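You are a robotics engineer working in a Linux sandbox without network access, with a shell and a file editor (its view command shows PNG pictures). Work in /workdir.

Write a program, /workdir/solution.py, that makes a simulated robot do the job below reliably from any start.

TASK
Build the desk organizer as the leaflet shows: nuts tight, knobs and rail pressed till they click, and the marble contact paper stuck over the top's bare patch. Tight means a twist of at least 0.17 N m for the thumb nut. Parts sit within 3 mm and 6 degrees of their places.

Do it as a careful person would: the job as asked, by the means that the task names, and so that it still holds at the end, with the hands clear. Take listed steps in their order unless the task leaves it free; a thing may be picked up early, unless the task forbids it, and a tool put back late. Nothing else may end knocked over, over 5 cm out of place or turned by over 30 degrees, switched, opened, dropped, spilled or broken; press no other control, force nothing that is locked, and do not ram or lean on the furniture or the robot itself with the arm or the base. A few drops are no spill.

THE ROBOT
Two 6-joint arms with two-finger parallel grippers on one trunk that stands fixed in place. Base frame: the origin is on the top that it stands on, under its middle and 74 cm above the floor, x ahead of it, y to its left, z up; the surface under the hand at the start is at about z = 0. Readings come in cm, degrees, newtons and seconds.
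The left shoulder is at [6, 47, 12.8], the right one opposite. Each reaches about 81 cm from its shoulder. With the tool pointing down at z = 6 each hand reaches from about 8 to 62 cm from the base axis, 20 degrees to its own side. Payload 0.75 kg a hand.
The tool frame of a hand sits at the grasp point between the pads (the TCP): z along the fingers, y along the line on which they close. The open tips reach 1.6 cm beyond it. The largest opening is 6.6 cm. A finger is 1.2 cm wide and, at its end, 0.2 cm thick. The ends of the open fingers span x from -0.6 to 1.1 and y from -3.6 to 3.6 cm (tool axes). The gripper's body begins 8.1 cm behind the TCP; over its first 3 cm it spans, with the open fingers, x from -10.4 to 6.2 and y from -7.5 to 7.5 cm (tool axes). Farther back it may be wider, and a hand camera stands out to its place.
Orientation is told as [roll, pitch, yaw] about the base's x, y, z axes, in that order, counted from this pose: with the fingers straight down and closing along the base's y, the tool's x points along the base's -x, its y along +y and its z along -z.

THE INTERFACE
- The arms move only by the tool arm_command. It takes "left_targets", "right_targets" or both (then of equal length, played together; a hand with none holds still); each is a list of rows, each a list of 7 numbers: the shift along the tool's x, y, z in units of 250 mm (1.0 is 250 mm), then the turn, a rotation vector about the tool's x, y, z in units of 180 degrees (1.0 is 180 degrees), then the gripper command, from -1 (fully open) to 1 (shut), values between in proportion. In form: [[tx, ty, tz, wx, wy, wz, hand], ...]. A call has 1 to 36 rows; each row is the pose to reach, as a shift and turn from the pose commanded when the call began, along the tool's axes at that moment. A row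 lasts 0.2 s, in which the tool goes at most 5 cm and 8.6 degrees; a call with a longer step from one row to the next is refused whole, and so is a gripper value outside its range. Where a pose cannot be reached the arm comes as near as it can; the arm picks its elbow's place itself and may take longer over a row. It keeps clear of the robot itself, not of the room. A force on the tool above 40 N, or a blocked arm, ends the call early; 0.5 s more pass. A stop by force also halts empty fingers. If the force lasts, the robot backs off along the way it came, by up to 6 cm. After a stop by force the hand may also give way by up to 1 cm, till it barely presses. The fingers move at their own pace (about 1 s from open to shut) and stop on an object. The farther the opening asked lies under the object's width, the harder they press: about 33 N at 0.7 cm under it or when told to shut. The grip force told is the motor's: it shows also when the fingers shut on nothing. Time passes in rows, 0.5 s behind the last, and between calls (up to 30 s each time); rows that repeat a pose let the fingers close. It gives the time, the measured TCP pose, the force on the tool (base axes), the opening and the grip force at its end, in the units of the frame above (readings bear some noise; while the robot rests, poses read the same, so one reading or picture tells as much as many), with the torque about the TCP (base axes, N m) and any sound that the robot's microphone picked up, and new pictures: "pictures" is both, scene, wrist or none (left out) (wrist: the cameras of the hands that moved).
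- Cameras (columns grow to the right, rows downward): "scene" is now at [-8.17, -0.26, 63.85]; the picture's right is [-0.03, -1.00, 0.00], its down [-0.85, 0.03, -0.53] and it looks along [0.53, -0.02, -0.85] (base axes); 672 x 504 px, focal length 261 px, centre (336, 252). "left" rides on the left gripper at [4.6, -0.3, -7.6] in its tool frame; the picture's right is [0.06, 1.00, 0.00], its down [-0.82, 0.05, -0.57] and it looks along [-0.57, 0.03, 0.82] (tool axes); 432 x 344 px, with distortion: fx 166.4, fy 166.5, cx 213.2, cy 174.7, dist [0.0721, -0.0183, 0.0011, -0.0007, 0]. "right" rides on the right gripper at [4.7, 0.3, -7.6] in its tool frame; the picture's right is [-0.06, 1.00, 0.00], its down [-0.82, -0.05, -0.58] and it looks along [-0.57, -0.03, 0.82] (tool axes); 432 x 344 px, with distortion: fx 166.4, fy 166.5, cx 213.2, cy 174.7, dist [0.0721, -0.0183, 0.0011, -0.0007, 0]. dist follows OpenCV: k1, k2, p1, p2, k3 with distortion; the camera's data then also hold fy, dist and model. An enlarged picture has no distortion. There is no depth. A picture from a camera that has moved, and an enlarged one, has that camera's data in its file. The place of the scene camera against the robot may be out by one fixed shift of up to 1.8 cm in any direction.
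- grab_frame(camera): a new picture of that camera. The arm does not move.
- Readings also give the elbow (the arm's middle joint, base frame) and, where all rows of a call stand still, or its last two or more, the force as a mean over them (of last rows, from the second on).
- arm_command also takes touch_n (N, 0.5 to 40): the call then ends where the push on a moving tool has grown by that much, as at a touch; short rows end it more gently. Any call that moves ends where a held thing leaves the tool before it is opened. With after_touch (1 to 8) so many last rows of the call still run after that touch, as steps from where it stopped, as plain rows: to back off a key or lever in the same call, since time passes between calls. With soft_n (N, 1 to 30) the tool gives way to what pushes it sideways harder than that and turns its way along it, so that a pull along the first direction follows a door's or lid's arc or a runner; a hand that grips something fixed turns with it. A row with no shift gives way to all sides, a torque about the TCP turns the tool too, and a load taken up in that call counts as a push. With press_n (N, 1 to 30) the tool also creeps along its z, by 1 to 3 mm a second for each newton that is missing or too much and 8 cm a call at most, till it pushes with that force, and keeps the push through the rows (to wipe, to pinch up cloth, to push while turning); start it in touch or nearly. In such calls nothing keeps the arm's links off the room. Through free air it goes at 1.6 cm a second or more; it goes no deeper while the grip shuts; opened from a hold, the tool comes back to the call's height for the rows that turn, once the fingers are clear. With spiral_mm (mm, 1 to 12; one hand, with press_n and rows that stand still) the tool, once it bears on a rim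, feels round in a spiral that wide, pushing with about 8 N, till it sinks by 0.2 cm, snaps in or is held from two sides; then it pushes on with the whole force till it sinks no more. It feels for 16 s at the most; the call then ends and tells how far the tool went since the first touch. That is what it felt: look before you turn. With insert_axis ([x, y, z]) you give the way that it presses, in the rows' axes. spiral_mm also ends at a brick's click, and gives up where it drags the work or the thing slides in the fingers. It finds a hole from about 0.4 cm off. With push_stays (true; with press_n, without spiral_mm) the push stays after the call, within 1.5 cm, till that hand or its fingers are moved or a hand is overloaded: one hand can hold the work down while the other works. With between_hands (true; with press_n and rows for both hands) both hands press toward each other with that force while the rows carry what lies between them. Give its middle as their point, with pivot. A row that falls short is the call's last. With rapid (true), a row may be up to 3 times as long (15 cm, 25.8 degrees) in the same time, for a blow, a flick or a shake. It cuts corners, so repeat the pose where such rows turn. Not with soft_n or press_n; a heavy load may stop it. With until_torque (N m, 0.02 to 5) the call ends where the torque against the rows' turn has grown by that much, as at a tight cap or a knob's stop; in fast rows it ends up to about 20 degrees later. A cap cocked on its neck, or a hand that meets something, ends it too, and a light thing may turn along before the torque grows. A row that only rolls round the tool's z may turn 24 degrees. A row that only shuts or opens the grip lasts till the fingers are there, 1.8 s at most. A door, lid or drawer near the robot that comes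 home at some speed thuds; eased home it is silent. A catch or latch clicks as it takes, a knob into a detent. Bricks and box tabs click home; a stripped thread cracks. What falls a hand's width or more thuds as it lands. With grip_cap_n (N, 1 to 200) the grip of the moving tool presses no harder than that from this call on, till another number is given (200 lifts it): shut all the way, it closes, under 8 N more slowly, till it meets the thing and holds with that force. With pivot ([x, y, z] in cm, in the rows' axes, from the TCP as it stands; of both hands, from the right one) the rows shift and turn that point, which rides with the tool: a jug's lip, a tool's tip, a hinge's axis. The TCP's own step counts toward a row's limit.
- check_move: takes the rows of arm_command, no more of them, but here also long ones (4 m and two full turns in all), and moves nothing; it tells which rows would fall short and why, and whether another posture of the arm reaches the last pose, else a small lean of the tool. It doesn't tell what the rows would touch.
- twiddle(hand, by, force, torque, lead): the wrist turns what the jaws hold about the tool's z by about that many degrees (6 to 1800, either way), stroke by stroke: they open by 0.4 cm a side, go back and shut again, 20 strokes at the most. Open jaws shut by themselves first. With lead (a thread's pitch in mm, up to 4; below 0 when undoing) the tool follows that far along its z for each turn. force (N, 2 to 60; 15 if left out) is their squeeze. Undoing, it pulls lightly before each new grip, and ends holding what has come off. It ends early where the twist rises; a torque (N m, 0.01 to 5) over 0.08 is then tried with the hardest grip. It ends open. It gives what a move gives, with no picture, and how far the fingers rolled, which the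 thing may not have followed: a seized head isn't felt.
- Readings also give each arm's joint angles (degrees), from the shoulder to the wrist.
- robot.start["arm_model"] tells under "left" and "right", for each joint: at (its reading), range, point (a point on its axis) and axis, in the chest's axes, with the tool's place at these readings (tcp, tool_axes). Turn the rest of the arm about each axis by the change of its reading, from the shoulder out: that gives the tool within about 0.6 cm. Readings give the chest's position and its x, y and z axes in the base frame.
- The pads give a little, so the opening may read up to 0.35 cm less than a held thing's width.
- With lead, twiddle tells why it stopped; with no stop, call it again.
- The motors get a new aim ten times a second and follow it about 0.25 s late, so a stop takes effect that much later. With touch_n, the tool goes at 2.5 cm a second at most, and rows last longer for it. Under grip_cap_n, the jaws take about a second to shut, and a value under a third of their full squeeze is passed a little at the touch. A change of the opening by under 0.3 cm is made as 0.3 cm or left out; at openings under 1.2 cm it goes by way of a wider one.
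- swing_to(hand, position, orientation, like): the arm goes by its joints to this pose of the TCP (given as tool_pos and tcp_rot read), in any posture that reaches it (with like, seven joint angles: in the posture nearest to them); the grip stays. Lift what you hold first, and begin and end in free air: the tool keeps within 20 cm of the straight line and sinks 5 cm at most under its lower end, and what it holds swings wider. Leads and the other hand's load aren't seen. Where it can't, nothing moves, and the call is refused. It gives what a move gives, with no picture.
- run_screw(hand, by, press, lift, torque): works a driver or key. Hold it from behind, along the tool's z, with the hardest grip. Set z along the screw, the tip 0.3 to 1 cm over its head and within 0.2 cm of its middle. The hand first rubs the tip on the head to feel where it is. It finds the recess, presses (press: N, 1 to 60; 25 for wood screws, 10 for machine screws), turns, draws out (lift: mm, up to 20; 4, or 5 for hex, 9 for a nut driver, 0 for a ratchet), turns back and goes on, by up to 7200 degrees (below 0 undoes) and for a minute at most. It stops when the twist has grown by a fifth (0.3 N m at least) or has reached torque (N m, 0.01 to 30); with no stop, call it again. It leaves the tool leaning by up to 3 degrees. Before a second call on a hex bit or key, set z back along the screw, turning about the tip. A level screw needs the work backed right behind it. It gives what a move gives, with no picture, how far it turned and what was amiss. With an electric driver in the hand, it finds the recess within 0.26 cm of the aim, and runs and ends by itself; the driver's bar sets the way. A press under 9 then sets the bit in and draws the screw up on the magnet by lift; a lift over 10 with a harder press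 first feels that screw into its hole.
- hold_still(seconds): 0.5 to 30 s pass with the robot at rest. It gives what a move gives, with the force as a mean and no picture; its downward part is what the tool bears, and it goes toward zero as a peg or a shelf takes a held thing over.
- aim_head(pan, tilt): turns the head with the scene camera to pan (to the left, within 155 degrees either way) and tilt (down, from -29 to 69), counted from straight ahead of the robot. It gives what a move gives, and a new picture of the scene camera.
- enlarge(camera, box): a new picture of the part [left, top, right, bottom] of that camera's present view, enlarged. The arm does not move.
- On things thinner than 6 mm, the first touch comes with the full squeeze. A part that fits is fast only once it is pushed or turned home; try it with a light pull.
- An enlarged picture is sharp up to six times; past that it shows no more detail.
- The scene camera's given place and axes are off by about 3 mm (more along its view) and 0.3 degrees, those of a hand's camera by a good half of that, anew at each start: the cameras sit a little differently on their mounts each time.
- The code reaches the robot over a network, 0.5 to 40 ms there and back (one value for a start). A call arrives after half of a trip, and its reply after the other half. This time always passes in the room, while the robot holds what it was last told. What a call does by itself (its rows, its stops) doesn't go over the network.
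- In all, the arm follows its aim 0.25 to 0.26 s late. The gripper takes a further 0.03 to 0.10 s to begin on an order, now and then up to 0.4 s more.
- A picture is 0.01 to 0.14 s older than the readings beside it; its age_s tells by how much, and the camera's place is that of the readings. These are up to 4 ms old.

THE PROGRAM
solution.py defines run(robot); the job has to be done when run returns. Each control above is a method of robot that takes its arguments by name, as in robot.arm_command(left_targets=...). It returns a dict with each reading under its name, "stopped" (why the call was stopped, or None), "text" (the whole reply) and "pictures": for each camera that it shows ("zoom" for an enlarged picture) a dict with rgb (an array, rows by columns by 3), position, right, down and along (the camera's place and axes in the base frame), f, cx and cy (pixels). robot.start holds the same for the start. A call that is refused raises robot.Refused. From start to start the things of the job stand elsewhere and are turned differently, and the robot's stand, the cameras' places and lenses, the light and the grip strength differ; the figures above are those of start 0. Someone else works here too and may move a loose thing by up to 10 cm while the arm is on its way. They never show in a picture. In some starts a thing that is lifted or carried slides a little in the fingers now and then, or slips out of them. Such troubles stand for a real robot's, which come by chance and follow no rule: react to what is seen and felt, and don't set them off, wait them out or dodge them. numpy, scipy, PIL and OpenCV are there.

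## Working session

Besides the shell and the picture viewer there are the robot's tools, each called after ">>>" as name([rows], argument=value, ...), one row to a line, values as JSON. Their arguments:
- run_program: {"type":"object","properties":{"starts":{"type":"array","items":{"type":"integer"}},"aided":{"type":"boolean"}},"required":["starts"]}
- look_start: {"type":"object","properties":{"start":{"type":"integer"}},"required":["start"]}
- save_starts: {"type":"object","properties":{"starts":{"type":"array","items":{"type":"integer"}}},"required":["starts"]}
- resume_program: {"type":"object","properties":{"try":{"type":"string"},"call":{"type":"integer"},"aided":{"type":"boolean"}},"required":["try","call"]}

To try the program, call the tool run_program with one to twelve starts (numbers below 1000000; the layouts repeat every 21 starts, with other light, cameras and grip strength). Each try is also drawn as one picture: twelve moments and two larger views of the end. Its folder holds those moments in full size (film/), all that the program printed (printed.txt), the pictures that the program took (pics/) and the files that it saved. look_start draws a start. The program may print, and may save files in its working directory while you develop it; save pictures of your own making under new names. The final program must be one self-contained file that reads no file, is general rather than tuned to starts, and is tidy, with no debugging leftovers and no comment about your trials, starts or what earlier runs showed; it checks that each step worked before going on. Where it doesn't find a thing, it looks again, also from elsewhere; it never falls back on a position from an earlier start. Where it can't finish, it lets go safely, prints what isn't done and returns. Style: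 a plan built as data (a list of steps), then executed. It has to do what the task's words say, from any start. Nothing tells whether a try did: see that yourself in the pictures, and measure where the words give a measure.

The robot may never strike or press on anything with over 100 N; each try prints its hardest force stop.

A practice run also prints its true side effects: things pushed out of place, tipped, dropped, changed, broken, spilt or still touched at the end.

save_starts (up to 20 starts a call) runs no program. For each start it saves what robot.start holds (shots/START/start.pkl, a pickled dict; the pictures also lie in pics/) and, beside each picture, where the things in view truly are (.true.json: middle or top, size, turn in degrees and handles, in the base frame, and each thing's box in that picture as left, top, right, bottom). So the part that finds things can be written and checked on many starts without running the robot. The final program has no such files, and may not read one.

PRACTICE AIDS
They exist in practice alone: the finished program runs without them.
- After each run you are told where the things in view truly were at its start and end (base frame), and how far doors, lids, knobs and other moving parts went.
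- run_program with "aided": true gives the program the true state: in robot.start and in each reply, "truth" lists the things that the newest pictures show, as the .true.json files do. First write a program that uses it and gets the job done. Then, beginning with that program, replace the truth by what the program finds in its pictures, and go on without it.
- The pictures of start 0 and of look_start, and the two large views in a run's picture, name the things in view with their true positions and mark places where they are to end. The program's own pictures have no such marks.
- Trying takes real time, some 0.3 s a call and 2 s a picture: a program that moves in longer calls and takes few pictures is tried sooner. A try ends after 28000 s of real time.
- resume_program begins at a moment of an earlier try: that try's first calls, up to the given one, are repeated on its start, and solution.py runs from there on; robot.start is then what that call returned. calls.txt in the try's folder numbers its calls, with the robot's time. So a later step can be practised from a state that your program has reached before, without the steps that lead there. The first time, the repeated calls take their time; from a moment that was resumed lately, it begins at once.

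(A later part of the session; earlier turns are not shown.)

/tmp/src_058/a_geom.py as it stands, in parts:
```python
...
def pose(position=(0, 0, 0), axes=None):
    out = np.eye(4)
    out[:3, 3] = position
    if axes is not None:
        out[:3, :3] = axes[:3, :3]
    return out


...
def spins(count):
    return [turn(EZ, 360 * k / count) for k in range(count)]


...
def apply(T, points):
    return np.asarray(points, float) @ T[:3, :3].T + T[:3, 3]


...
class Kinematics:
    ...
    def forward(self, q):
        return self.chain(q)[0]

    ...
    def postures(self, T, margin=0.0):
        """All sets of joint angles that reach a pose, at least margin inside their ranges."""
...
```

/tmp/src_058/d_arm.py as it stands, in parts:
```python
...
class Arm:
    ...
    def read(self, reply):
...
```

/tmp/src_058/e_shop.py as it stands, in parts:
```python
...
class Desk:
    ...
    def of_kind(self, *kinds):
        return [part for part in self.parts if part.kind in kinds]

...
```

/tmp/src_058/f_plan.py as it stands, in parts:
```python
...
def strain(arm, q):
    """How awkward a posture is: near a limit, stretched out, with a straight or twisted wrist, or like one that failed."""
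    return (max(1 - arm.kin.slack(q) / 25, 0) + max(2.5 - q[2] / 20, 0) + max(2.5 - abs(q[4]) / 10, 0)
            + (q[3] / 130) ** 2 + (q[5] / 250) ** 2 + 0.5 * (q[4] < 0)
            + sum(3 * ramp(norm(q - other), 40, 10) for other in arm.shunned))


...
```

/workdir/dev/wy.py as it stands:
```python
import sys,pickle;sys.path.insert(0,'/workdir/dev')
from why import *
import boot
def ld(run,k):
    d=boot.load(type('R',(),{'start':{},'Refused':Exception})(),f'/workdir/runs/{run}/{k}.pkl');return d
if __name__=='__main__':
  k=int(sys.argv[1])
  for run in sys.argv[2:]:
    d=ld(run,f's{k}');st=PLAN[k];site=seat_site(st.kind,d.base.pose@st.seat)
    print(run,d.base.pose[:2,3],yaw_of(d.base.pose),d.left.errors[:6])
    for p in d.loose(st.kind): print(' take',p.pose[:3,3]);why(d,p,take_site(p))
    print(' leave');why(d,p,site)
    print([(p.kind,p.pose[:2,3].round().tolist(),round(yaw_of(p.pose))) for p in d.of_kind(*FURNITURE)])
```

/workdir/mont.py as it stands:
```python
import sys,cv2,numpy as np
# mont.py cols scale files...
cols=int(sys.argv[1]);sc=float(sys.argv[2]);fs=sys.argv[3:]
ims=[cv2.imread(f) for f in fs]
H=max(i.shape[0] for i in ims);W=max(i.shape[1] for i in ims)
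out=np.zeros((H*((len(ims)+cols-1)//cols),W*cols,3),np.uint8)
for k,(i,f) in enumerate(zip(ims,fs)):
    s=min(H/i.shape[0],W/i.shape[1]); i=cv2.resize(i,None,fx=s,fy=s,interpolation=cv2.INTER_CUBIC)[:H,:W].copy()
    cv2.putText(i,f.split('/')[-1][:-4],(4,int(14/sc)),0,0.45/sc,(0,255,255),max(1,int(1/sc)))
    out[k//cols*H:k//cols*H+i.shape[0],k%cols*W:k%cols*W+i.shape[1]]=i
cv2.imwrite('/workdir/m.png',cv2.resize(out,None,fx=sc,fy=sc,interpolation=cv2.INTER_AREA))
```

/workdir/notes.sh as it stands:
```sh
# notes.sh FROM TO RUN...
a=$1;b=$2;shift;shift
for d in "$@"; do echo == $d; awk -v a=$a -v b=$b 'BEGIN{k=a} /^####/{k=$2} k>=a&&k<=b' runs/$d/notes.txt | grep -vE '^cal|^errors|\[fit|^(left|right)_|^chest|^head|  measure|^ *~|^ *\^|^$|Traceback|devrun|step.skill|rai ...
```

```bash
cd /workdir; cat src/d_arm.py | sed -n 95,287p
```

```text
        self.tool = self.tool_at(self.q)
        if self.held:
            self.held.pose = self.tool @ self.held.grasp

    def foot(self, errors):
        return twist(np.append(errors[6:11], 0))

    def tool_at(self, q, errors=None):
        errors = self.errors if errors is None else errors
        return self.foot(errors) @ self.kin.forward(q + errors[:6])

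    def camera_in_hand(self, errors=None):
        return self.mount @ twist((self.errors if errors is None else errors)[11:])

    def postures(self, T, margin=5.0):
        found = [q - self.errors[:6] for q in self.kin.postures(inv(self.foot(self.errors)) @ T, margin)]
        return [q for q in found if q[2] > 22 and self.kin.slack(q) > margin / 2]

    def solve(self, T, near, within=100):
        """The joint angles for a pose close to the posture near, or None."""
        found = [q for q in self.postures(T, 1.0) if np.abs(q - near).max() < within]
        return min(found, key=lambda q: norm(q - near), default=None)

    def follow(self, poses, q):
        """Joint angles along straight lines through the poses, or None where they cannot be reached."""
        path, last = [], self.tool_at(q)
        for T in poses:
            distance, angle = gap(last, T)
            count = int(max(distance / 2.5, angle / 8)) + 1
            for k in range(count):
                q = self.solve(blend(last, T, (k + 1) / count), q)
                if q is None:
                    return None
                path.append(q)
            last = T
        return path

    def links(self, q):
        _, points, _ = self.kin.chain(q + self.errors[:6])
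        return [beam(points[1], points[2], 4.5), beam(points[2], points[3], 3.6)]

    def body(self, q, local):
        """These points of the hand and twelve along the forearm, in a posture; and a few along the middle of both."""
        tool, joints, _ = self.kin.chain(q + self.errors[:6])
        tool = self.foot(self.errors) @ tool
        forearm = np.linspace(joints[2], apply(tool, [0, 0, -20]), 12)
        return np.vstack([apply(tool, local), forearm]), np.vstack([forearm, apply(tool, [[0, 0, -11], [0, 0, -3]])])

    def boxes(self, q=None):
        """The boxes that the arm fills now, or in a posture."""
        q = self.q if q is None else q
        return hand_boxes(self.tool_at(q), self.width) + self.links(q)

    # -- moving --

    def sag(self, q):
        tool, points, axes = self.kin.chain(q)
        centres = np.array([(points[1] + 2 * points[2]) / 3, 0.4 * points[2] + 0.6 * points[3],
                            points[3] + 9 * tool[:3, 2]])
        weights = np.array([5.43, 5.0, 5.15]) * (np.arange(6)[:, None] <= [1, 2, 4])
        levers = (weights[..., None] * (centres - points[:, None])).sum(axis=1) / 100
        return -self.GIVE * (axes[:, 0] * levers[:, 1] - axes[:, 1] * levers[:, 0])

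    def forget_aim(self):
        """After a call that chose its own way, the last command is taken to be where the arm rests."""
        self.goal, self.side, self.bias = self.q.copy(), np.zeros(6), np.zeros(6)
        self.aim = self.kin.forward(self.q - self.sag(self.q))
        self.aim_known = False

    def send(self, aims, **options):
        """One call with these commanded poses as its rows."""
        grip = float(np.clip(1 - 2 * self.opening / OPEN, -1, 1))
        rows = [(twist_of(inv(self.aim) @ T) / [25, 25, 25, 180, 180, 180]).tolist() + [grip] for T in aims]
        reply = self.robot.arm_command(**{self.name + "_targets": rows}, **options)
        self.aim = aims[-1]
        if "hand out of reach" in reply["text"]:
            reply["stopped"] = reply["stopped"] or "it fell short"
        for arm in (self, self.partner):
            arm.read(reply)
        if reply["stopped"] or "press_n" in options:
            self.forget_aim()
        if "now the measured one" in (reply["stopped"] or ""):
            self.aim = self.kin.forward(self.q)
        return reply

    def play(self, path, speed=22.0, rest=0, exact=False, **options):
        """Runs through a list of joint angles at speed cm/s at most."""
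        aims, place = [], self.kin.forward(self.goal)
        path, lengths = np.array([self.goal, *path]), [0.0]
        for before, q, pace in zip(path, path[1:], np.resize(speed, len(path))):
            last, place = place, self.kin.forward(q)
            distance, angle = gap(last, place)
            lengths.append(lengths[-1] + max(distance / (0.2 * pace), angle / 7.5, np.abs(q - before).max() / 10, 1e-6))
            lengths[-1] = np.ceil(lengths[-1]) if exact else lengths[-1]
        for length in np.linspace(0, lengths[-1], int(np.ceil(lengths[-1])) + 1)[1:]:
            q = np.array([np.interp(length, lengths, column) for column in path.T])
            self.side = np.clip(self.side + (q - self.goal) / 0.03, -1, 1)
            self.bias *= np.exp(-np.abs(q - self.goal).max() / 30)
            self.goal = q
            last, aim = aims[-1] if aims else self.aim, self.kin.forward(q - self.sag(q) + self.BAND * self.side + self.bias)
            distance, angle = gap(last, aim)
            count = int(max(distance / 4.9, angle / 8.5)) + 1
            aims += [blend(last, aim, (k + 1) / count) for k in range(count)]
        aims += aims[-1:] * rest
        for first in range(0, len(aims), 36):
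            reply = self.send(aims[first:first + 36], **options)
            if reply["stopped"] and not options:
                raise (OutOfReach if "short" in reply["stopped"] else Trouble)(f"the {self.name} arm was stopped: {reply['stopped']}")
            if reply["stopped"]:
                break
        return reply

    def swing(self, q):
        aim = self.kin.forward(q - self.sag(q))
        angles = Rotation.from_matrix((aim @ TOOL_DOWN)[:3, :3]).as_euler("xyz", degrees=True)
        self.read(self.robot.swing_to(hand=self.name, position=aim[:3, 3].tolist(), orientation=angles.tolist(),
                                      like=np.insert(q, 2, 0).tolist()))
        self.forget_aim()
        self.goal, self.aim, self.aim_known = q.copy(), aim, True

    def move(self, *poses, speed=10.0, **options):
        """Goes in straight lines through the poses."""
        path = self.follow(poses, self.goal)
        if path is None:
            raise OutOfReach(f"the {self.name} arm does not reach that far")
        return self.play(path, speed, exact=True, **options)

    def levers(self, point):
        """Shift of a point of the tool, and turn of the tool, for a degree at each joint."""
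        jacobian = self.kin.jacobian(self.q + self.errors[:6])
        jacobian[:3] += np.radians(np.cross(jacobian[3:].T, self.tool[:3, :3] @ point)).T
        return jacobian

    def surest_step(self, change, point, weights):
        """The joint step for a small change of pose that leaves the least to the joints' friction."""
        choices, levers, wanted = [], weights @ self.levers(point), weights @ change
        for moved in itertools.product((0, 1), (0, 1), (0, 1), (1,), (1,), (0, 1)):
            effect = levers * moved
            step = np.linalg.solve(effect.T @ effect + 0.3 * np.eye(6), effect.T @ wanted)
            doubt = (0.03 + 0.3 * self.BAND * (step * self.side < 0)) * norm(effect, axis=0)
            choices.append((norm(wanted - effect @ step) ** 2 + doubt @ doubt, step))
        return min(choices, key=lambda choice: choice[0])[1]

    def take_stock(self):
        """Learns from where the joints have come to rest how far they trail their commands."""
        if np.greater(gap(self.tool_at(self.goal), self.tool), (1.5, 5)).any():
            raise Trouble(f"something is in the way of the {self.name} arm")
        self.bias = np.clip(self.bias + self.goal - self.q, -1.5, 1.5)
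        self.goal = self.q.copy()

    def settle(self, T, point, weights, tries=4):
        """Nudges the arm till a point of the tool is where the pose T puts it."""
        for _ in range(tries):
            miss = np.concatenate([apply(T, point) - apply(self.tool, point), rotvec_of(T @ inv(self.tool))])
            self.take_stock()
            if np.abs(weights @ miss).max() < 1:
                return
            self.play([self.q + self.surest_step(miss, point, weights)], rest=1)

    def nudge(self, point, changes, weights):
        """Shifts a point of the tool and turns the tool by a few small amounts, all counted from the present goal."""
        steps = [self.surest_step(np.resize(np.append(change, [0] * 3), 6), point, weights) for change in changes]
        self.play([self.goal + step for step in steps], speed=2, exact=True)

    def back_off(self, distance):
        """Draws the hand back along its fingers, as straight as the arm can."""
        path = self.follow([self.tool @ shift(z=-distance)], self.goal)
        change = np.append(-distance * self.tool[:3, 2], np.zeros(3))
        self.play(path or [self.q + self.surest_step(change, TIP, tolerance(EZ, 0.2, 0.2, 3))], 6)

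    def push(self, point, force, rows=4):
        """Winds up the joints so that a point of the tool pushes with this force; the next move ends it."""
        wind = self.GIVE * (force @ self.levers(point)[:3]) / np.radians(100)
        onward = self.surest_step(np.append(force, np.zeros(3)) / 3, point, tolerance(EZ, 0.03, 0.03, 0.5))
        aim = self.kin.forward(self.q - self.sag(self.q) + self.bias + wind + self.BAND * np.clip(onward, -1, 1))
        self.goal = self.q.copy()
        return self.send([blend(self.aim, aim, (k + 1) / rows) for k in range(rows)])

    @property
    def rolled(self):
        return self.kin.sense * self.q[5]

    def roll(self, angle, step=22.0, **options):
        """Turns the hand about its own axis."""
        count = int(abs(angle) / step) + 1
        self.goal[5] += self.kin.sense * angle
        self.side[5] = np.sign(self.kin.sense * angle)
        return self.send([self.aim @ turn(EZ, angle * (k + 1) / count) for k in range(count)], **options)

    def grip(self, opening, **options):
        self.opening = opening
        self.send([self.aim] * 2, **options)
        return self.width
```

```bash
cd /workdir; ls runs/058_start65 | tr '\n' ' '; ls runs/058_start65/rec | head -5; sed -n 560,563p runs/058_start65/calls.txt | cut -c1-300; sed -n 1,80p dev/boot.py
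```

```text
calls.txt end.pkl film film.png fits log.txt notes.txt pics printed.txt rec s0.pkl s1.pkl s10.pkl s2.pkl s3.pkl s4.pkl s5.pkl s6.pkl s7.pkl s8.pkl s9.pkl snap solution.py 001.pkl
002.pkl
003.pkl
004.pkl
005.pkl
560 724.9 s arm_command
561 726.2 s arm_command
562 727.0 s arm_command
563 728.1 s arm_command
import sys,pickle,os,time,traceback
sys.path.insert(0,'/workdir/dev')
from util import *
import e_shop
START=int(os.getcwd().split('start')[-1].split('_')[0]) if 'start' in os.getcwd() else -1
KIND={'organizer base':'base','short upright':'upright','back panel':'back','top panel':'top','little drawer':'drawer','tall cup':'tall cup','short cup':'short cup','marble contact paper':'paper','thumb nut':'nut','drawer knob':'knob','brass rail':'rail'}
class Proxy:
    def __init__(s,robot,n=0):
        s.r=robot;s.start=robot.start;s.Refused=robot.Refused;s.n=n;s.truth='truth' in robot.start;s.f=open('log.txt','a');s.t=0
    def __getattr__(s,name):
        def call(**k):
            brief={a:(len(b) if 'targets' in a else np.round(b,1).tolist() if isinstance(b,list) else b) for a,b in k.items()}
            try: r=getattr(s.r,name)(**k)
            except s.Refused as e:
                s.f.write(f'   REFUSED {name} {brief} {e}\n');s.f.flush();raise
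            s.n+=1;s.last=r;s.t=r.get('time_s',s.t)
            if r.get('truth'): s.truth=r['truth']
            extra=[l for l in r['text'].splitlines() if not l.startswith(('left_','right_','chest','head pan','time_s')) and 'pics/' not in l] if name!='enlarge' else ''
            s.f.write(f"{s.n} t{s.t} {name} {brief} {r['stopped'] or ''} {' | '.join(extra)[:400]}\n");s.f.flush()
            return r
        return call
def from_truth(desk,truth):
    for t in truth:
        k=KIND.get(t['name'])
        if not k: continue
        x,y,z=t['centre'];yaw=t['yaw'];foot=t['foot_top_z'][0]
        P=flat_pose(x,y,yaw,z if k in('upright','back','top','paper') else 4.85 if k=='drawer' else foot)
        if k=='rail' and t['tilt']>45: P=flat_pose(x,y,yaw)@STANCES['rail'][0]
        if k=='top': desk.parts.append(Part('rack',flat_pose(x,y,yaw)));P=P@turn(EX,90)
        if k=='paper': desk.parts.append(Part('stand',P@shift(0,1.75,-6)))
        desk.parts.append(Part(k,P))
        if k=='base': desk.base=desk.parts[-1]
def save(desk,name):
    r=desk.robot
    for o in (desk,*desk.arms): o.robot=None
    pickle.dump((r.n,desk),open(name+'.pkl','wb'))
    for o in (desk,*desk.arms): o.robot=r
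    print('saved',name,'call',r.n,'t',r.t)
def load(robot,fn):
    n,desk=pickle.load(open(fn,'rb'));r=Proxy(robot,n)
    desk.left.partner,desk.right.partner=desk.right,desk.left
    if not hasattr(desk,'greys'): desk.greys={'scene':[],'left':[],'right':[]}
    for a in desk.arms:
        if a.hold is not None:
            for hs in [*HOLDS.values(),*FIRST_HOLDS.values()]:
                for h in hs:
                    if np.allclose(h.tool,a.hold.tool) and h.width==a.hold.width: a.hold=h
    for o in (desk,*desk.arms): o.robot=r
    return desk
def boot(robot,cached=True):
    robot=Proxy(robot);desk=Desk(robot)
    for a in desk.arms: a.swing(Arm.REST)
    desk.scene=robot.aim_head(pan=0,tilt=55)['pictures']['scene']
    from_truth(desk,robot.truth)
    fn=f'/workdir/cache/cal{START}.pkl'
    if cached and os.path.exists(fn):
        desk.left.errors,desk.right.errors,desk.scene_errors=pickle.load(open(fn,'rb'))
        for a in desk.arms: a.tool=a.tool_at(a.q)
    else:
        keep=[p.pose.copy() for p in desk.parts]
        desk.calibrate()
        print('base',desk.base.pose[:2,3],yaw_of(desk.base.pose),'true',keep[0][:2,3],yaw_of(keep[0]))
        for p,k in zip(desk.parts[1:],keep[1:]): p.pose=k
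        pickle.dump((desk.left.errors,desk.right.errors,desk.scene_errors),open(fn,'wb'))
    return desk
def truth(desk,*kinds,rel=True):
    tr=desk.robot.grab_frame(camera='scene')['truth']
    B=[t for t in tr if t['name']=='organizer base'];B=flat_pose(*B[0]['centre'][:2],B[0]['yaw']) if B and rel else np.eye(4)
    for t in tr:
        if KIND.get(t['name'],'-') in kinds: print('  TRUE',KIND[t['name']],np.round(apply(inv(B),t['centre']),2),'yaw',round(wrap(t['yaw']-yaw_of(B))),'tilt',t['tilt'],t['foot_top_z'])
COUNT=[0]
def show(ss,x):
    os.makedirs('fits',exist_ok=True)
    vs=[]
    for s in ss:
        if not any(s.view is v for v in vs): vs.append(s.view)
    for v in vs:
        COUNT[0]+=1;cv2.imwrite(f'fits/{COUNT[0]:03d}.jpg',label(draw([s for s in ss if s.view is v],x,1.5 if v.size[0]<500 else 1),str(COUNT[0])))
e_shop.SHOW=show
def record(desk,views,doubts):
```

```bash
cd /workdir; sed -n 80,140p dev/boot.py; awk '$1>=565 && $1<=590' runs/058_start65/log.txt | cut -c1-260; ls runs/058_start65/snap | tr '\n' ' '
```

```text
def record(desk,views,doubts):
    os.makedirs('rec',exist_ok=True);r=desk.robot
    for o in (desk,*desk.arms): o.robot=None
    keep=desk.scene,desk.lenses;desk.scene=desk.lenses=None
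    for v in views: v._log=None
    pickle.dump((desk,views,doubts),open(f'rec/{COUNT[0]+1:03d}.pkl','wb'))
    desk.scene,desk.lenses=keep
    for o in (desk,*desk.arms): o.robot=r
    note('  [fit %d call %d]'%(COUNT[0]+1,r.n))
e_shop.RECORD=record
import builtins
def quiet(*words):
    with open('notes.txt','a') as f: print(*(np.round(w,2) if isinstance(w,(np.ndarray,float)) else w for w in words),file=f)
if START>=0:
    for m in list(sys.modules.values()):
        if getattr(m,'note',None) is e_shop.note and m is not e_shop: m.note=quiet
    e_shop.note=note=quiet
def snap(desk,pts,eyes,name,border=2):
    os.makedirs('snap',exist_ok=True)
    for e in eyes:
        v=desk.look(pts,e,border);COUNT[0]+=1
        cv2.imwrite(f'snap/{COUNT[0]:03d}_{name}.png',v.rgb[...,::-1]);pickle.dump(v,open(f'snap/{COUNT[0]:03d}_{name}.pkl','wb'))
def show_truth(desk,*kinds,rel=True):
    import io,contextlib
    b=io.StringIO()
    if not desk.robot.truth: return
    with contextlib.redirect_stdout(b): truth(desk,*kinds,rel=rel)
    note(b.getvalue().rstrip())
565 t730.8 arm_command {'left_targets': 2}  left joints allow a turn about the tool's z of: [330.0, -10.0]
566 t731.9 arm_command {'left_targets': 2}  left joints allow a turn about the tool's z of: [330.0, -10.0]
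567 t732.7 arm_command {'left_targets': 1}  left joints allow a turn about the tool's z of: [310.0, -30.0]
568 t733.9 arm_command {'left_targets': 2}  left joints allow a turn about the tool's z of: [310.0, -30.0]
569 t734.6 arm_command {'left_targets': 1}  left joints allow a turn about the tool's z of: [320.0, -30.0]
570 t735.5 arm_command {'left_targets': 2}  left joints allow a turn about the tool's z of: [320.0, -30.0]
571 t736.9 arm_command {'left_targets': 2}  left joints allow a turn about the tool's z of: [320.0, -30.0]
572 t738.0 arm_command {'right_targets': 2}  right joints allow a turn about the tool's z of: [20.0, -330.0]
573 t741.5 arm_command {'right_targets': 15}  right joints allow a turn about the tool's z of: [330.0, -10.0]
574 t742.5 arm_command {'right_targets': 2}  right joints allow a turn about the tool's z of: [330.0, -10.0]
575 t743.4 arm_command {'right_targets': 2}  right joints allow a turn about the tool's z of: [330.0, -10.0]
576 t744.3 arm_command {'right_targets': 2}  right joints allow a turn about the tool's z of: [330.0, -10.0]
577 t745.7 arm_command {'right_targets': 2}  right joints allow a turn about the tool's z of: [330.0, -10.0]
578 t746.6 arm_command {'right_targets': 2}  right joints allow a turn about the tool's z of: [290.0, -50.0]
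579 t747.5 arm_command {'right_targets': 2}  right joints allow a turn about the tool's z of: [250.0, -90.0]
580 t748.7 arm_command {'right_targets': 2}  right joints allow a turn about the tool's z of: [250.0, -90.0]
581 t749.4 arm_command {'right_targets': 1}  right joints allow a turn about the tool's z of: [240.0, -100.0]
582 t750.3 arm_command {'right_targets': 2}  right joints allow a turn about the tool's z of: [240.0, -100.0]
583 t751.3 arm_command {'right_targets': 2}  right joints allow a turn about the tool's z of: [240.0, -100.0]
584 t752.2 arm_command {'right_targets': 2}  right joints allow a turn about the tool's z of: [240.0, -100.0]
585 t753.5 arm_command {'right_targets': 2}  right joints allow a turn about the tool's z of: [240.0, -100.0]
586 t754.5 arm_command {'right_targets': 2}  right joints allow a turn about the tool's z of: [200.0, -140.0]
587 t754.5 enlarge {'camera': 'scene', 'box': [227, 212, 438, 371]}  
588 t754.5 grab_frame {'camera': 'scene'}  taken
589 t755.7 arm_command {'left_targets': 2}  left joints allow a turn about the tool's z of: [320.0, -30.0]
590 t757.4 arm_command {'left_targets': 6}  left joints allow a turn about the tool's z of: [320.0, -30.0]
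218_fail.pkl 218_fail.png 231_fail.pkl 231_fail.png 244_fail.pkl 244_fail.png 257_fail.pkl 257_fail.png 270_fail.pkl 270_fail.png 283_fail.pkl 283_fail.png 309_fail.pkl 309_fail.png 319_fail.pkl 319_fail.png 329_fail.pkl 329_fail.png 339_fail.pkl 339_fail.png 349_fail.pkl 349_fail.png 359_fail.pkl 359_fail.png 369_fail.pkl 369_fail.png 
```

```bash
cd /workdir; python3 mont.py 3 0.65 runs/058_start65/snap/{218,231,244,257,270,283}_fail.png; for r in runs/05[568]_*; do echo $r $(sh notes.sh 9 9 $(basename $r) | grep -c Trouble) $(sh notes.sh 9 9 $(basename $r) | grep "bite right" | head -7 | awk '{printf "%s(%s,%s) ", $6,$7,$8}'); done | cut -c1-200
```

```text
runs/055_start16 0 2.35([-.15,-.07) 2.35([.04,.01) 2.35([.01,-.01) 2.35([-.05,.) 2.38([.04,-.06) 2.35([.,-.) 2.38([.02,-.03)
runs/055_start18 0 2.35([-.08,.06) 2.35([-.11,.03) 2.35([-.02,.02) 2.35([-.02,-.01) 2.35([-.01,.02) 2.35([-.05,-.04) 2.35([.,.02)
runs/055_start2 0 2.36([.21,-.23) 2.34([.11,-.1) 2.36([.05,-.1) 2.36([.01,.04) 2.38([.03,-.01) 2.38([-.01,.04) 2.38([.03,.)
runs/055_start27 0 2.36([.17,-.04) 2.35([-.03,.) 2.36([-.,.) 2.36([.03,.01) 2.36([-.,-.04) 2.36([-.02,.) 2.36([-.03,-.01)
runs/055_start28 0 2.35([-.02,.1) 2.35([.01,-.) 2.35([.01,-.01) 2.35([-.02,-.01) 2.38([.,.02) 2.38([.,.01) 2.38([.06,.01)
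runs/055_start3 0 2.37([-.23,.02) 2.37([-.11,.15) 2.37([-.06,-.) 2.37([.09,-.24) 2.37([-.09,-.03) 2.37([-.05,.01)
runs/055_start31 0 2.38([-.09,.04) 2.38([-.,-.) 2.38([.01,-.08) 2.38([.01,.03) 2.38([.04,.04) 2.38([.02,-.02) 2.38([.09,-.03)
runs/055_start33 0 2.33([.05,-.1) 2.35([-.01,-.) 2.35([-.02,-.05) 2.35([-.01,-.02) 2.35([-.14,-.07) 2.35([-.,.06) 2.35([.05,.06)
runs/055_start34 0 2.17([-.2,.04) 2.36([-.02,.11) 2.36([.19,.11) 2.36([-.01,.) 2.39([.05,-.01) 2.36([-.,-.) 2.36([.17,.08)
runs/055_start35 0 2.34([.15,-.26) 2.34([.06,.03) 2.34([.01,-.06) 2.34([-.03,-.) 2.34([.14,.06) 2.34([-.05,.08) 2.34([-.02,.01)
runs/055_start40 0
runs/055_start5 0 2.37([-.05,-.01) 2.34([.04,-.01) 2.37([.06,-.07) 2.37([.,-.) 2.37([.01,-.01) 2.35([-.02,.01) 2.35([.01,.01)
runs/056_start42 0 2.36([.03,-.15) 2.34([-.03,-.01) 2.36([-.01,-.05) 2.34([-.02,-.) 2.36([.,-.) 2.36([-.,.02) 2.38([-.06,.)
runs/056_start43 0 2.36([.04,-.02) 2.36([.,-.) 2.36([.01,-.01) 2.36([-.03,-.01) 2.36([.08,.01) 2.38([-.04,.06) 2.36([-.07,-.04)
runs/056_start46 0 2.37([-.12,-.16) 2.37([.05,.01) 2.37([.02,-.09) 2.37([.04,.05) 2.37([.09,-.01) 2.37([-.02,.07) 2.41([-.01,-.04)
runs/056_start48 0 2.36([-.02,-.1) 2.34([-.,-.04) 2.36([-.,-.07) 2.36([.01,.01) 2.38([.01,-.04) 2.38([-.07,.11) 2.38([.01,-.02)
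runs/056_start50 0 2.34([.07,-.13) 2.37([.09,-.01) 2.37([.02,-.08) 2.37([.01,-.03) 2.37([-.01,.03) 2.37([-.2,.31) 2.34([.31,.07)
runs/056_start51 0 2.36([.02,.06) 2.33([-.05,-.02) 2.33([.01,.) 2.36([-.03,.) 2.36([.01,-.02) 2.36([.,.01) 2.36([.03,.01)
runs/056_start53 7 2.36([-.6,.26) 2.02([.1,-.33)
runs/056_start55 0 2.21([.17,-.26) 2.37([.03,.12) 2.37([.09,.) 2.37([-.01,-.01) 2.34([.23,.07) 2.34([-.03,-.02) 2.34([.11,-.09)
runs/056_start57 0 2.34([.12,-.1) 2.36([.06,.) 2.36([.,-.04) 2.35([.,.) 2.35([.01,-.07) 2.35([-.05,.05) 2.35([.12,.03)
runs/056_start58 0
runs/056_start59 0 2.36([-.1,.06) 2.36([-.05,-.02) 2.36([.02,-.07) 2.38([.01,-.) 2.36([-.08,.04) 2.36([-.04,.17) 2.36([-.05,-.03)
runs/056_start60 0 2.37([-.13,.06) 2.37([-.05,-.02) 2.37([-.03,.03) 2.37([-.06,.) 2.37([-.12,-.01) 2.37([.11,-.22) 2.37([-.04,.01)
runs/058_start65 6 2.2([-.31,.08) 2.08([-.06,-.18) 2.2([-.81,.12)
runs/058_start66 0
runs/058_start68 0 2.37([-.,-.02) 2.37([.01,.01) 2.34([.01,-.03) 2.34([-.01,-.01) 2.35([.02,-.03) 2.35([-.06,.14) 2.37([.04,-.)
runs/058_start69 0
runs/058_start70 0 2.34([-.03,.05) 2.34([-.02,-.02) 2.36([.02,-.04) 2.36([-.01,-.01) 2.36([-.04,-.04) 2.19([.21,-.49) 2.38([-.18,.07)
runs/058_start73 0 2.36([-.02,-.) 2.33([.04,.03) 2.36([.03,-.05) 2.36([-.,-.) 2.36([-.07,.09) 2.36([-.05,-.01) 2.36([.13,.04)
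runs/058_start74 2 2.35([.22,-.16) 2.35([.05,.05) 2.35([.04,-.04) 2.35([.02,.02) 2.38([-.02,.01) 2.38([-.03,-.04) 2.38([-.03,.04)
runs/058_start75 0 2.36([-.03,-.19) 2.36([-.01,.) 2.36([.,-.05) 2.38([-.1,-.05) 2.38([.,-.02) 2.38([.,-.01) 2.36([-.03,-.01)
runs/058_start76 0 2.35([-.02,.04) 2.35([-.02,.) 2.35([-.06,.12) 2.38([.01,-.05) 2.38([-.01,-.01) 2.38([-.01,.06) 2.38([-.08,-.02)
runs/058_start77 0 2.35([.03,.16) 2.35([-.01,.) 2.35([-.04,.04) 2.35([-.01,-.) 2.35([.,.02) 2.35([.03,-.12) 2.35([.07,.02)
runs/058_start79 0
runs/058_start82 0 2.34([.16,-.15) 2.34([.05,.03) 2.36([.,-.01) 2.36([-.01,.) 2.36([-.01,.05) 2.36([.02,.) 2.36([.06,.01)
```

View /workdir/m.png

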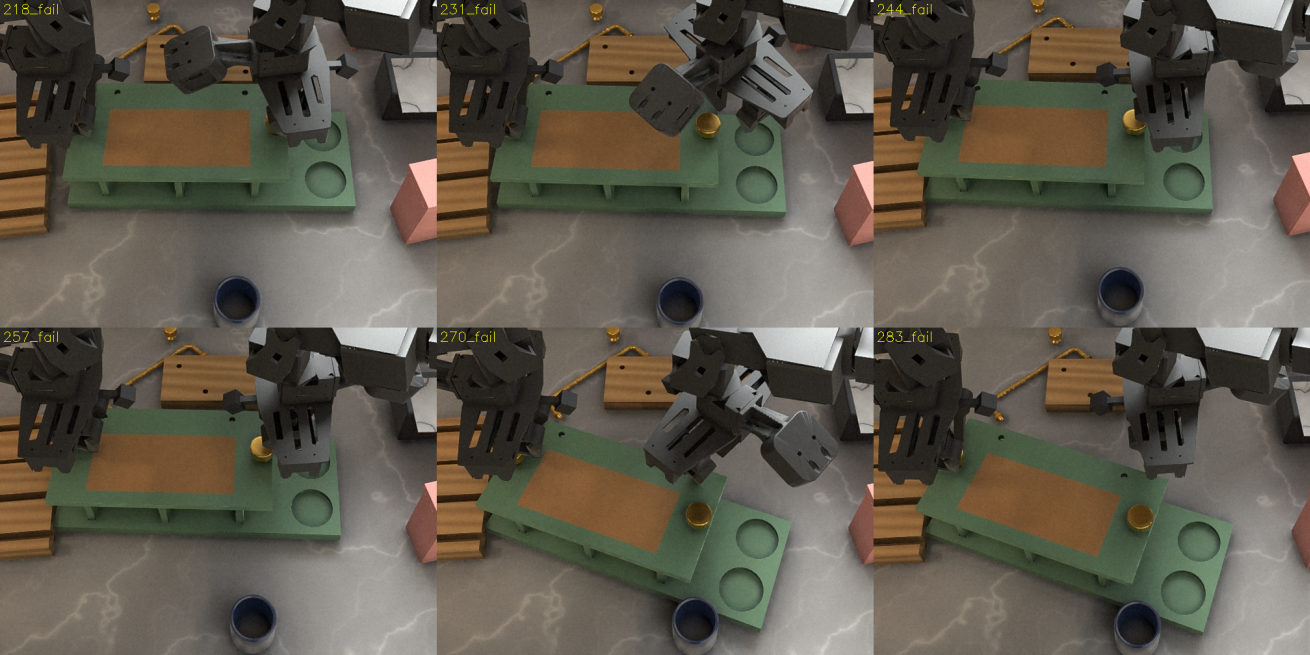

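```bash
cd /tmp; cat > /tmp/n1.py <<'EOF'
import sys,glob,os;sys.argv=sys.argv[:1]+['0'];sys.path.insert(0,'/workdir/dev')
from wy import *
rows=[]
for f in sorted(glob.glob('/workdir/runs/05[568]_*/s9.pkl')):
    run=f.split('/')[3];d=ld(run,'s9')
    nuts=sorted(d.of_kind('nut'),key=lambda n:-n.pose[1,3]);R=[]
    for arm,nut in zip(d.arms,nuts):
        T=pose(nut.pose[:3,3])@NUT_HOLD.tool
        qs=[q for s in spins(4) for q in arm.postures(T@s) if q[4]>0]
        q=min(qs,key=lambda q:strain(arm,q));R.append(arm.kin.forward(q))
    n=open(f'/workdir/runs/{run}/printed.txt').read().count('tighten')
    rows.append((round(norm(apply(R[0],-12*EZ)-apply(R[1],-12*EZ)),1),round(norm(R[0][:3,3]-R[1][:3,3]),1),run,n,(apply(R[0],-12*EZ)-apply(R[1],-12*EZ)).round(1)))
for r in sorted(rows,key=lambda r:r[0]): print(*r)
EOF
python3 /tmp/n1.py; grep -n "def hand_boxes" -A28 /workdir/src/*.py | cut -c1-170
```

```text
19.3 18.8 056_start51 0 [ 5.4 18.6  0.2]
19.7 19.2 056_start50 0 [ 1.2 19.7 -0.1]
19.7 19.8 058_start77 0 [ 0.4 19.7  0.3]
19.8 19.8 055_start35 0 [ 0.7 19.7  0.2]
20.0 19.2 058_start65 6 [-0.7 20.   0.3]
20.1 19.2 055_start2 0 [-0.6 20.1  0.1]
20.3 20.8 055_start3 0 [-1.6 20.2  0.1]
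20.3 20.5 056_start53 8 [ 0.5 20.3 -0.3]
20.3 20.4 058_start74 2 [-0.  20.3 -0.2]
20.4 20.7 056_start59 0 [-0.1 20.4 -0.3]
20.5 20.7 055_start27 0 [ 0.6 20.5 -0.1]
20.5 19.8 055_start34 0 [-0.6 20.5 -0.3]
20.5 21.1 055_start5 0 [ 0.8 20.5  0.2]
20.5 20.6 056_start48 0 [ 0.7 20.5 -0.2]
20.5 19.8 056_start55 0 [-0.2 20.5 -0.3]
20.5 20.3 058_start70 0 [ 0.2 20.5  0.1]
20.5 19.8 058_start76 0 [ 0.  20.5 -0.2]
20.6 20.3 055_start28 0 [ 1.2 20.5  0.2]
20.6 21.0 055_start31 0 [ 0.4 20.5  0.7]
20.6 21.2 058_start68 0 [ 1.1 20.6  0.2]
20.6 21.0 058_start73 0 [ 0.4 20.6  0.5]
20.7 20.5 056_start46 0 [-0.1 20.7 -0.2]
20.8 20.3 055_start18 0 [ 0.1 20.8  0.2]
20.8 20.3 056_start60 0 [ 0.2 20.8  0.2]
20.9 20.3 055_start16 0 [-18.6   9.7  -0.1]
21.0 21.3 058_start82 0 [ 0.8 21.  -0. ]
21.2 21.1 056_start57 0 [ 1.4 21.1 -0.5]
21.3 20.8 056_start42 0 [ 0.3 21.3 -0.4]
21.3 21.8 056_start43 0 [-0.7 21.3  0. ]
21.5 20.4 058_start75 0 [ 1.1 21.5 -0.3]
21.6 20.3 055_start33 0 [-0.5 21.6 -0.3]
/workdir/src/d_arm.py:45:def hand_boxes(tool, opening):
/workdir/src/d_arm.py-46-    reach = opening / 2 + 2.5
/workdir/src/d_arm.py-47-    corners = [*HAND_BOXES, [[-2.6, -reach, -8.1], [2.5, reach, -1.5]], [[-1, 1.3 - reach, -1.5], [1.3, reach - 1.3, 1.6]]]
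/workdir/src/d_arm.py-48-    return [(tool @ pose(np.mean(c, axis=0)), np.ptp(c, axis=0) / 2) for c in corners]
/workdir/src/d_arm.py-49-
/workdir/src/d_arm.py-50-
/workdir/src/d_arm.py-51-def beam(a, b, half_width):
/workdir/src/d_arm.py-52-    """The box around a link from a to b."""
/workdir/src/d_arm.py-53-    return frame((a + b) / 2, b - a, cross(EZ, b - a) + 1e-6), np.array([half_width, half_width, norm(b - a) / 2])
/workdir/src/d_arm.py-54-
/workdir/src/d_arm.py-55-
/workdir/src/d_arm.py-56-def tolerance(axis, across, along, angle):
/workdir/src/d_arm.py-57-    """Weights for errors in a pose: one for so many cm across or along an axis, or for so many degrees."""
/workdir/src/d_arm.py-58-    weights = np.diag([1 / across] * 3 + [1 / angle] * 3)
/workdir/src/d_arm.py-59-    weights[:3, :3] += np.outer(axis, axis) * (1 / along - 1 / across)
/workdir/src/d_arm.py-60-    return weights
/workdir/src/d_arm.py-61-
/workdir/src/d_arm.py-62-
/workdir/src/d_arm.py-63-class Arm:
/workdir/src/d_arm.py-64-    # Unknowns of the calibration: joint offsets, shift and tilt of the arm's foot, pose of its camera.
/workdir/src/d_arm.py-65-    SPREAD = np.array([1.2, 0.6, 0.5, 3.5, 2.5, 2.5, 0.25, 0.25, 0.25, 0.1, 0.1, 0.17, 0.17, 0.25, 0.17, 0.17, 0.17])
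/workdir/src/d_arm.py-66-    # Degrees by which each joint trails its command: through friction, and per newton metre of weight.
/workdir/src/d_arm.py-67-    BAND = np.array([0.2, 0.55, 0.3, 0.08, 0.06, 0.27])
/workdir/src/d_arm.py-68-    GIVE = np.array([0.7, 0.23, 0.23, 1.0, 0.64, 1.4])
/workdir/src/d_arm.py-69-    REST = np.array([-20.0, -25.0, 92.0, 0.0, 110.0, 0.0])
/workdir/src/d_arm.py-70-
/workdir/src/d_arm.py-71-    def __init__(self, robot, name):
/workdir/src/d_arm.py-72-        self.robot, self.name = robot, name
/workdir/src/d_arm.py-73-        start = robot.start
```

```bash
cd /workdir; sh notes.sh 9 9 058_start74 056_start53 | head -50 | cut -c1-150; sh notes.sh 7 8 058_start66 | grep -v "seen\|lined\|feel" | head -60 | cut -c1-190
```

```text
== 058_start74
#### 9 tighten the nuts call 484 t 641.3 real 1437 cpu 139
reach nut left .14 [64.87 -14.4 131.23 -2.51 62.86 5.9] []
reach nut right .38 [77.82 35.87 61.07 .47 82.86 4.93] []
 bite left -122.07 .13 .27 2.38 [-.01 .06 -.09] 
 bite left -50.05 .13 .17 2.38 [-.01 .03 -.08] 
 bite left -121.44 .13 .19 2.38 [. -.01 -.07] 
 bite left -31.07 .13 .18 2.35 [-.05 .04 -.07] 
 bite left -120.84 .13 .19 2.35 [.01 .02 -.07] 
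 bite left -31.71 .13 .23 2.35 [-.08 .01 -.06] 
 bite left -121.14 .13 .28 2.35 [-. .03 -.04] 
 bite left -49.87 .13 .24 2.35 [-.06 .04 -.07] 
 bite left -121.46 .13 .29 2.35 [-. .02 -.06] 
 bite left -49.5 .13 .18 2.35 [-.06 .1 -.07] 
 bite left -121.72 .13 .26 2.35 [.07 -. -.07] 
 bite right -120.91 .13 .15 2.35 [.22 -.16 .06] 
 bite right -32.27 .13 .21 2.35 [.05 .05 .06] 
 bite right -80.76 .13 .14 2.35 [.04 -.04 -.03] 
 bite right -31.65 .13 .15 2.35 [.02 .02 .02] 
 bite right -120.13 .13 .18 2.38 [-.02 .01 .08] 
 bite right -32.1 .13 .28 2.38 [-.03 -.04 .01] 
 bite right -139.06 .13 .29 2.38 [-.03 .04 -.03] 
 bite right -50.93 .13 .2 2.38 [.11 -.17 -.03] 
 bite right -120.04 .13 .13 2.14 [.04 -.07 .02] 
 bite right -31.28 .13 .24 1.8 [.25 -.52 .12] 
 if not wind(arm, 25):
 regrip(arm, middle, 90 * (len(bites) % 2) - 160)
d_arm.Trouble: the fingers came off the nut
 TRUE nut [6.8 .02 8.4] yaw -26 tilt 0 [7.4, 9.5]
 TRUE nut [-13.6 -.04 8.4] yaw 148 tilt 0 [7.4, 9.5]
reach nut left .71 [63.73 -15.23 132.42 -2.51 62.5 4.77] []
reach nut right 1.62 [77.94 38.27 57.76 .47 83.77 -39.95] []
 bite right -121.4 .13 .37 2.16 [-.56 .15 -.52] 
 if not wind(arm, 25):
 regrip(arm, middle, 90 * (len(bites) % 2) - 160)
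d_arm.Trouble: the fingers missed the nut
 TRUE nut [6.81 .08 8.4] yaw -26 tilt 0 [7.4, 9.5]
 TRUE nut [-13.63 -.05 8.4] yaw 151 tilt 0 [7.4, 9.5]
reach nut left .45 [61.54 -18.71 135.29 -2.52 63.11 2.58] []
reach nut right 1.55 [79.26 40.51 53.62 .47 85.66 51.37] []
 bite right -121.88 .13 .27 2.35 [-.11 -.03 -.27] 
 bite right -50.38 .13 .24 2.35 [.03 -.06 -.11] 
 bite right -121.56 .13 .21 2.35 [-.01 -.09 -.12] 
 bite right -31.4 .13 .28 2.35 [-.13 .18 -.09] 
 bite right -139.74 .13 .24 2.35 [.1 .12 -.09] 
 bite right -31.99 .13 .32 2.35 [-.09 .09 .03] 
 TRUE nut [6.71 .07 8.4] yaw -26 tilt 0 [7.4, 9.5]
 TRUE nut [-13.63 -.05 8.4] yaw 151 tilt 0 [7.4, 9.5]
== 056_start53
#### 9 tighten the nuts call 535 t 695.2 real 1441 cpu 126
== 058_start66
#### 7 start the left nut call 296 t 375.6 real 925 cpu 71
leg nut False right 3.8 .0 [40.21 33.82 80.58 -2.12 68.44 -4.] [78.07 32.25 83.52 -2.16 67.14 3.88] []
 gripped nut 2.36 [-.02 .06 .09 -.13 -.17 .11]
leg nut True left .8 .0 [79.63 32.38 83.18 -.41 63.27 5.49] [55.07 19.35 89.27 -.41 70.13 -2.07] []
 gripped nut 2.36 [.04 .03 .16 -.04 -.19 .17]
 desk.travel(stop.arm, path[-1], opening, rest=1)
 arm.play(path, np.interp(rooms, [1.5, 4.5], [8, 24]), rest)
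 raise (OutOfReach if "short" in reply["stopped"] else Trouble)(f"the {self.name} arm was stopped: {reply['stopped']}")
d_arm.Trouble: the left arm was stopped: stopped in row 5 (left hand): the held thing left the tool; the commanded pose is now the measured one
 TRUE nut [16.08 15.82 1.1] yaw 87 tilt 0 [.0, 2.1]
 TRUE nut [-9.66 -8.93 1.1] yaw 73 tilt 66 [-.8, 3.1]
gone {'nut'}
 tried nut .6 [22.72 7.5 2.] [('nut', .34), ('nut', .44), ('nut', .48), ('nut', .48), ('knob', .42), ('nut', .31)]
leg nut False right 4.18 .0 [34.28 39.63 70.01 -2.11 73.19 65.06] [78.07 32.25 83.52 -2.16 67.14 3.88] []
 gripped nut 2.36 [.01 -.03 .12 .29 -.18 .1]
leg nut True left .82 .0 [79.63 32.38 83.18 -.41 63.27 35.49] [55.09 19.36 89.26 -.41 70.13 42.96] []
 gripped nut 2.36 [.11 .13 .17 -.17 .28 .07]
 sits nut [.05 .2 .81] .78
 TRUE nut [-13.6 -.06 8.6] yaw 88 tilt 0 [7.6, 9.7]
 TRUE nut [-9.66 -8.93 1.1] yaw 71 tilt 67 [-.8, 3.1]
#### 8 start the right nut call 454 t 572.8 real 1201 cpu 85
gone {'nut'}
 tried nut .6 [22.72 7.5 2.] [('nut', .35), ('nut', .45), ('nut', .51), ('nut', .5), ('knob', .47), ('nut', .34)]
 tried nut .6 [22.72 7.5 2.] [('nut', .37), ('nut', .41), ('nut', .5), ('nut', .49), ('knob', .46), ('nut', .49)]
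 tried nut .34 [22.86 7.43 2.] [('nut', .55), ('nut', .64), ('nut', .53), ('knob', .6)]
park nut [22.99 7.47] [13.49 11.07]
 tried nut .56 [22.58 6.93 2.] [('knob', .63), ('nut', .43), ('nut', .5), ('nut', .51), ('nut', .43), ('nut', .51)]
 pick(desk, part, take)
 confirm(desk, part, arm)
d_arm.Trouble: the nut is not where it was
 TRUE nut [-13.6 -.06 8.6] yaw 88 tilt 0 [7.6, 9.7]
 TRUE nut [-9.66 -8.93 1.1] yaw 71 tilt 67 [-.8, 3.1]
gone {'nut'}
 tried nut .6 [22.72 7.5 2.] [('nut', .34), ('nut', .43), ('nut', .47), ('nut', .46), ('knob', .42), ('nut', .46)]
 tried nut .6 [22.72 7.5 2.] [('nut', .37), ('nut', .41), ('nut', .5), ('nut', .49), ('knob', .47), ('nut', .43)]
 tried nut .31 [48.3 -7.44 2.] [('nut', .2), ('nut', .0), ('nut', .0), ('nut', .06), ('nut', .03), ('knob', .0)]
 job = Fitting(desk, kind, desk.base, seat)
 self.part, self.stop = fetch(desk, kind, site)
d_arm.Trouble: no nut is in sight and within reach
 TRUE nut [-13.6 -.06 8.6] yaw 88 tilt 0 [7.6, 9.7]
 TRUE nut [-9.66 -8.93 1.1] yaw 71 tilt 67 [-.8, 3.1]
 tried nut .6 [22.72 7.5 2.] [('nut', .39), ('knob', .49)]
 tried nut .29 [47.96 -7.76 2.] [('nut', .06), ('knob', .0)]
 job = Fitting(desk, kind, desk.base, seat)
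 self.part, self.stop = fetch(desk, kind, site)
d_arm.Trouble: no nut is in sight and within reach
 TRUE nut [-13.6 -.06 8.6] yaw 88 tilt 0 [7.6, 9.7]
 TRUE nut [-9.66 -8.93 1.1] yaw 71 tilt 67 [-.8, 3.1]
gone {'nut'}
 tried nut .6 [22.72 7.5 2.] [('nut', .36), ('nut', .43), ('nut', .49), ('nut', .5), ('knob', .42), ('nut', .49)]
 tried nut .6 [22.72 7.5 2.] [('nut', .39), ('nut', .42), ('nut', .52), ('nut', .48), ('knob', .46), ('nut', .47)]
 tried nut .31 [48.25 -8.12 2.] [('nut', .04), ('nut', .08), ('nut', .07), ('nut', .0), ('nut', .04), ('nut', .08)]
 job = Fitting(desk, kind, desk.base, seat)
 self.part, self.stop = fetch(desk, kind, site)
d_arm.Trouble: no nut is in sight and within reach
 TRUE nut [-13.6 -.06 8.6] yaw 88 tilt 0 [7.6, 9.7]
 TRUE nut [-9.66 -8.93 1.1] yaw 71 tilt 67 [-.8, 3.1]
 tried nut .6 [22.72 7.5 2.] [('nut', .37), ('knob', .46)]
 tried nut .29 [47.96 -8.06 2.] [('nut', .0), ('knob', .0)]
```

```bash
cd /workdir; sh notes.sh 1 6 058_start69 | grep -v "seen\|lined\|feel\|way\|tried\|gripped" | head -70 | cut -c1-170; grep -n "HAND_BOXES" -B1 -A4 src/d_arm.py | head -30
```

```text
== 058_start69
#### 1 set out the base call 75 t 116.8 real 445 cpu 62
trial [31.68 -6.27] 93.94 [109.93]
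trial [30. -4.] -90.0 [26.06]
trial [33. -4.] -90.0 [24.6]
trial [27. -4.] -90.0 [24.74]
trial [28. -7.] -90.0 [27.9]
trial [31. -7.] -90.0 [48.57]
trial [25. -6.] -90.0 [30.41]
trial [26. -9.] -90.0 [26.22]
trial [34. -7.] -90.0 [47.63]
leg base True right .31 .0 [62.08 42.7 61.05 -.11 75.85 56.93] [53.88 25.34 91.9 -.11 62.37 -127.34] []
 TRUE base [33.3 -3.9 4.2] yaw -94 tilt 0 [.0, 8.4]
#### 2 fit the left upright call 102 t 181.9 real 667 cpu 123
leg upright True left 1.51 1.25 [54.77 10.36 110.65 2.6 60.19 -28.68] [57.45 26.58 84.83 -.56 69.5 -123.32] []
 down [.78 -.02 .91] [.79 .09 .52]
 TRUE upright [-34.91 -11.06 3.6] yaw 9 tilt 0 [.8, 6.4]
 TRUE upright [-11.24 .22 4.6] yaw -90 tilt 3 [1.6, 7.6]
 TRUE upright [-29.39 -5.46 3.6] yaw 9 tilt 0 [.8, 6.4]
 down [.82 -.09 1.02] [.84 .02 .52]
 TRUE upright [-35.01 -11.07 3.6] yaw 9 tilt 0 [.8, 6.4]
 TRUE upright [-11.35 .31 4.6] yaw -90 tilt 4 [1.6, 7.7]
 TRUE upright [-29.49 -5.47 3.6] yaw 9 tilt 0 [.8, 6.4]
 down [.02 -.23 .08] [.02 -.15 -.05]
 sits upright [.03 -.16 .72] .98
 TRUE upright [-35.1 -11.9 3.6] yaw 10 tilt 0 [.8, 6.4]
 TRUE upright [-11.41 -.4 3.8] yaw -90 tilt 0 [1.0, 6.6]
 TRUE upright [-29.67 -6.21 3.6] yaw 10 tilt 0 [.8, 6.4]
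#### 3 fit the middle upright call 199 t 273.8 real 855 cpu 129
leg upright True left .12 .0 [37.89 -10.32 136.24 1.68 55.3 -45.25] [59.82 45.79 50.78 -.55 84.36 57.91] []
 down [-.07 .17 .35] [-.07 .13 .31]
 sits upright [.06 -.01 1.02] .96
 TRUE upright [-3.39 -.3 3.8] yaw 90 tilt 0 [1.0, 6.6]
 TRUE upright [-11.31 -.39 3.8] yaw -90 tilt 0 [1.0, 6.6]
 TRUE upright [-29.58 -6.1 3.6] yaw 10 tilt 0 [.8, 6.4]
#### 4 fit the right upright call 242 t 321.2 real 936 cpu 133
leg upright True left 3.72 1.69 [52.3 21.04 99.56 -14.45 85.97 154.11] [75.52 49.86 48.24 -29.97 74.09 80.19] []
 down [-.01 .05 .26] [-.01 .04 .11]
 sits upright [.03 -.03 .88] .95
 TRUE upright [-3.38 -.4 3.8] yaw 90 tilt 0 [1.0, 6.6]
 TRUE upright [-11.4 -.5 3.8] yaw -90 tilt 0 [1.0, 6.6]
 TRUE upright [4.56 -.5 3.8] yaw -90 tilt 0 [1.0, 6.6]
#### 5 fit the back panel call 280 t 368.1 real 1004 cpu 136
leg back True left 5.61 .11 [45.24 19.75 97.24 -9.3 75.76 -33.18] [47.13 30.14 54.13 20.9 89.7 111.81] [59.28 13.3 77.63 .32 66.19 -2.02] [45.19 24.46 92.93 28.41 42.07 -
 down [.12 -.04 -.02] [.12 -.01 -.02]
 sits back [.75 -.12 8.44] .98
 sits2 back [.84 -.14 6.38] .98
 inspect(desk, step, step.proud)
d_arm.Trouble: the back sits 9 mm and 6 degrees off its place
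 TRUE back [-3.28 5.38 3.8] yaw -180 tilt 10 [1.0, 6.6]
leg back True right .72 .11 [46.77 32.37 75.9 13.38 62.27 135.3] [48.7 30.02 79.67 10.38 58.29 137.52] []
 down [.64 . .64] [.66 .12 -.12]
 down [-.12 -. -.04] [-.12 .04 -.1]
 sits back [.25 -.1 3.59] .97
 TRUE back [-3.42 4.72 3.8] yaw -180 tilt 5 [1.0, 6.6]
#### 6 lay the top on call 400 t 502.5 real 1200 cpu 147
 job = Fitting(desk, kind, desk.base, seat)
 self.part, self.stop = fetch(desk, kind, site)
d_arm.Trouble: no top is in sight and within reach
 TRUE top [-31.25 2.69 6.6] yaw 10 tilt 90 [.8, 12.4]
gone {'top'}
 job = Fitting(desk, kind, desk.base, seat)
 self.part, self.stop = fetch(desk, kind, site)
d_arm.Trouble: no top is in sight and within reach
 TRUE top [-31.25 2.69 6.6] yaw 10 tilt 90 [.8, 12.4]
 job = Fitting(desk, kind, desk.base, seat)
 self.part, self.stop = fetch(desk, kind, site)
d_arm.Trouble: no top is in sight and within reach
 TRUE top [-31.25 2.69 6.6] yaw 10 tilt 90 [.8, 12.4]
gone {'top'}
15-# The rest of the hand, as boxes from corner to corner: slide, camera, camera mount and wrist.
16:HAND_BOXES = np.array([[[-2.8, -7.5, -11.3], [3.0, 7.5, -8.1]], [[3.0, -1.4, -9.8], [6.2, 1.4, -7.2]],
17-                       [[-10.9, -2.6, -14.5], [-2.8, 2.6, -9.6]], [[-3.0, -2.8, -23.0], [2.8, 2.8, -11.3]]])
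18-
19-
20-class Trouble(Exception):
--
33-
34:HAND_POINTS = np.concatenate([grid_points(low, high, 1.9) for low, high in HAND_BOXES])
35-
36-
37-@functools.lru_cache(maxsize=None)
38-def hand_points(opening):
--
46-    reach = opening / 2 + 2.5
47:    corners = [*HAND_BOXES, [[-2.6, -reach, -8.1], [2.5, reach, -1.5]], [[-1, 1.3 - reach, -1.5], [1.3, reach - 1.3, 1.6]]]
48-    return [(tool @ pose(np.mean(c, axis=0)), np.ptp(c, axis=0) / 2) for c in corners]
49-
50-
51-def beam(a, b, half_width):
```

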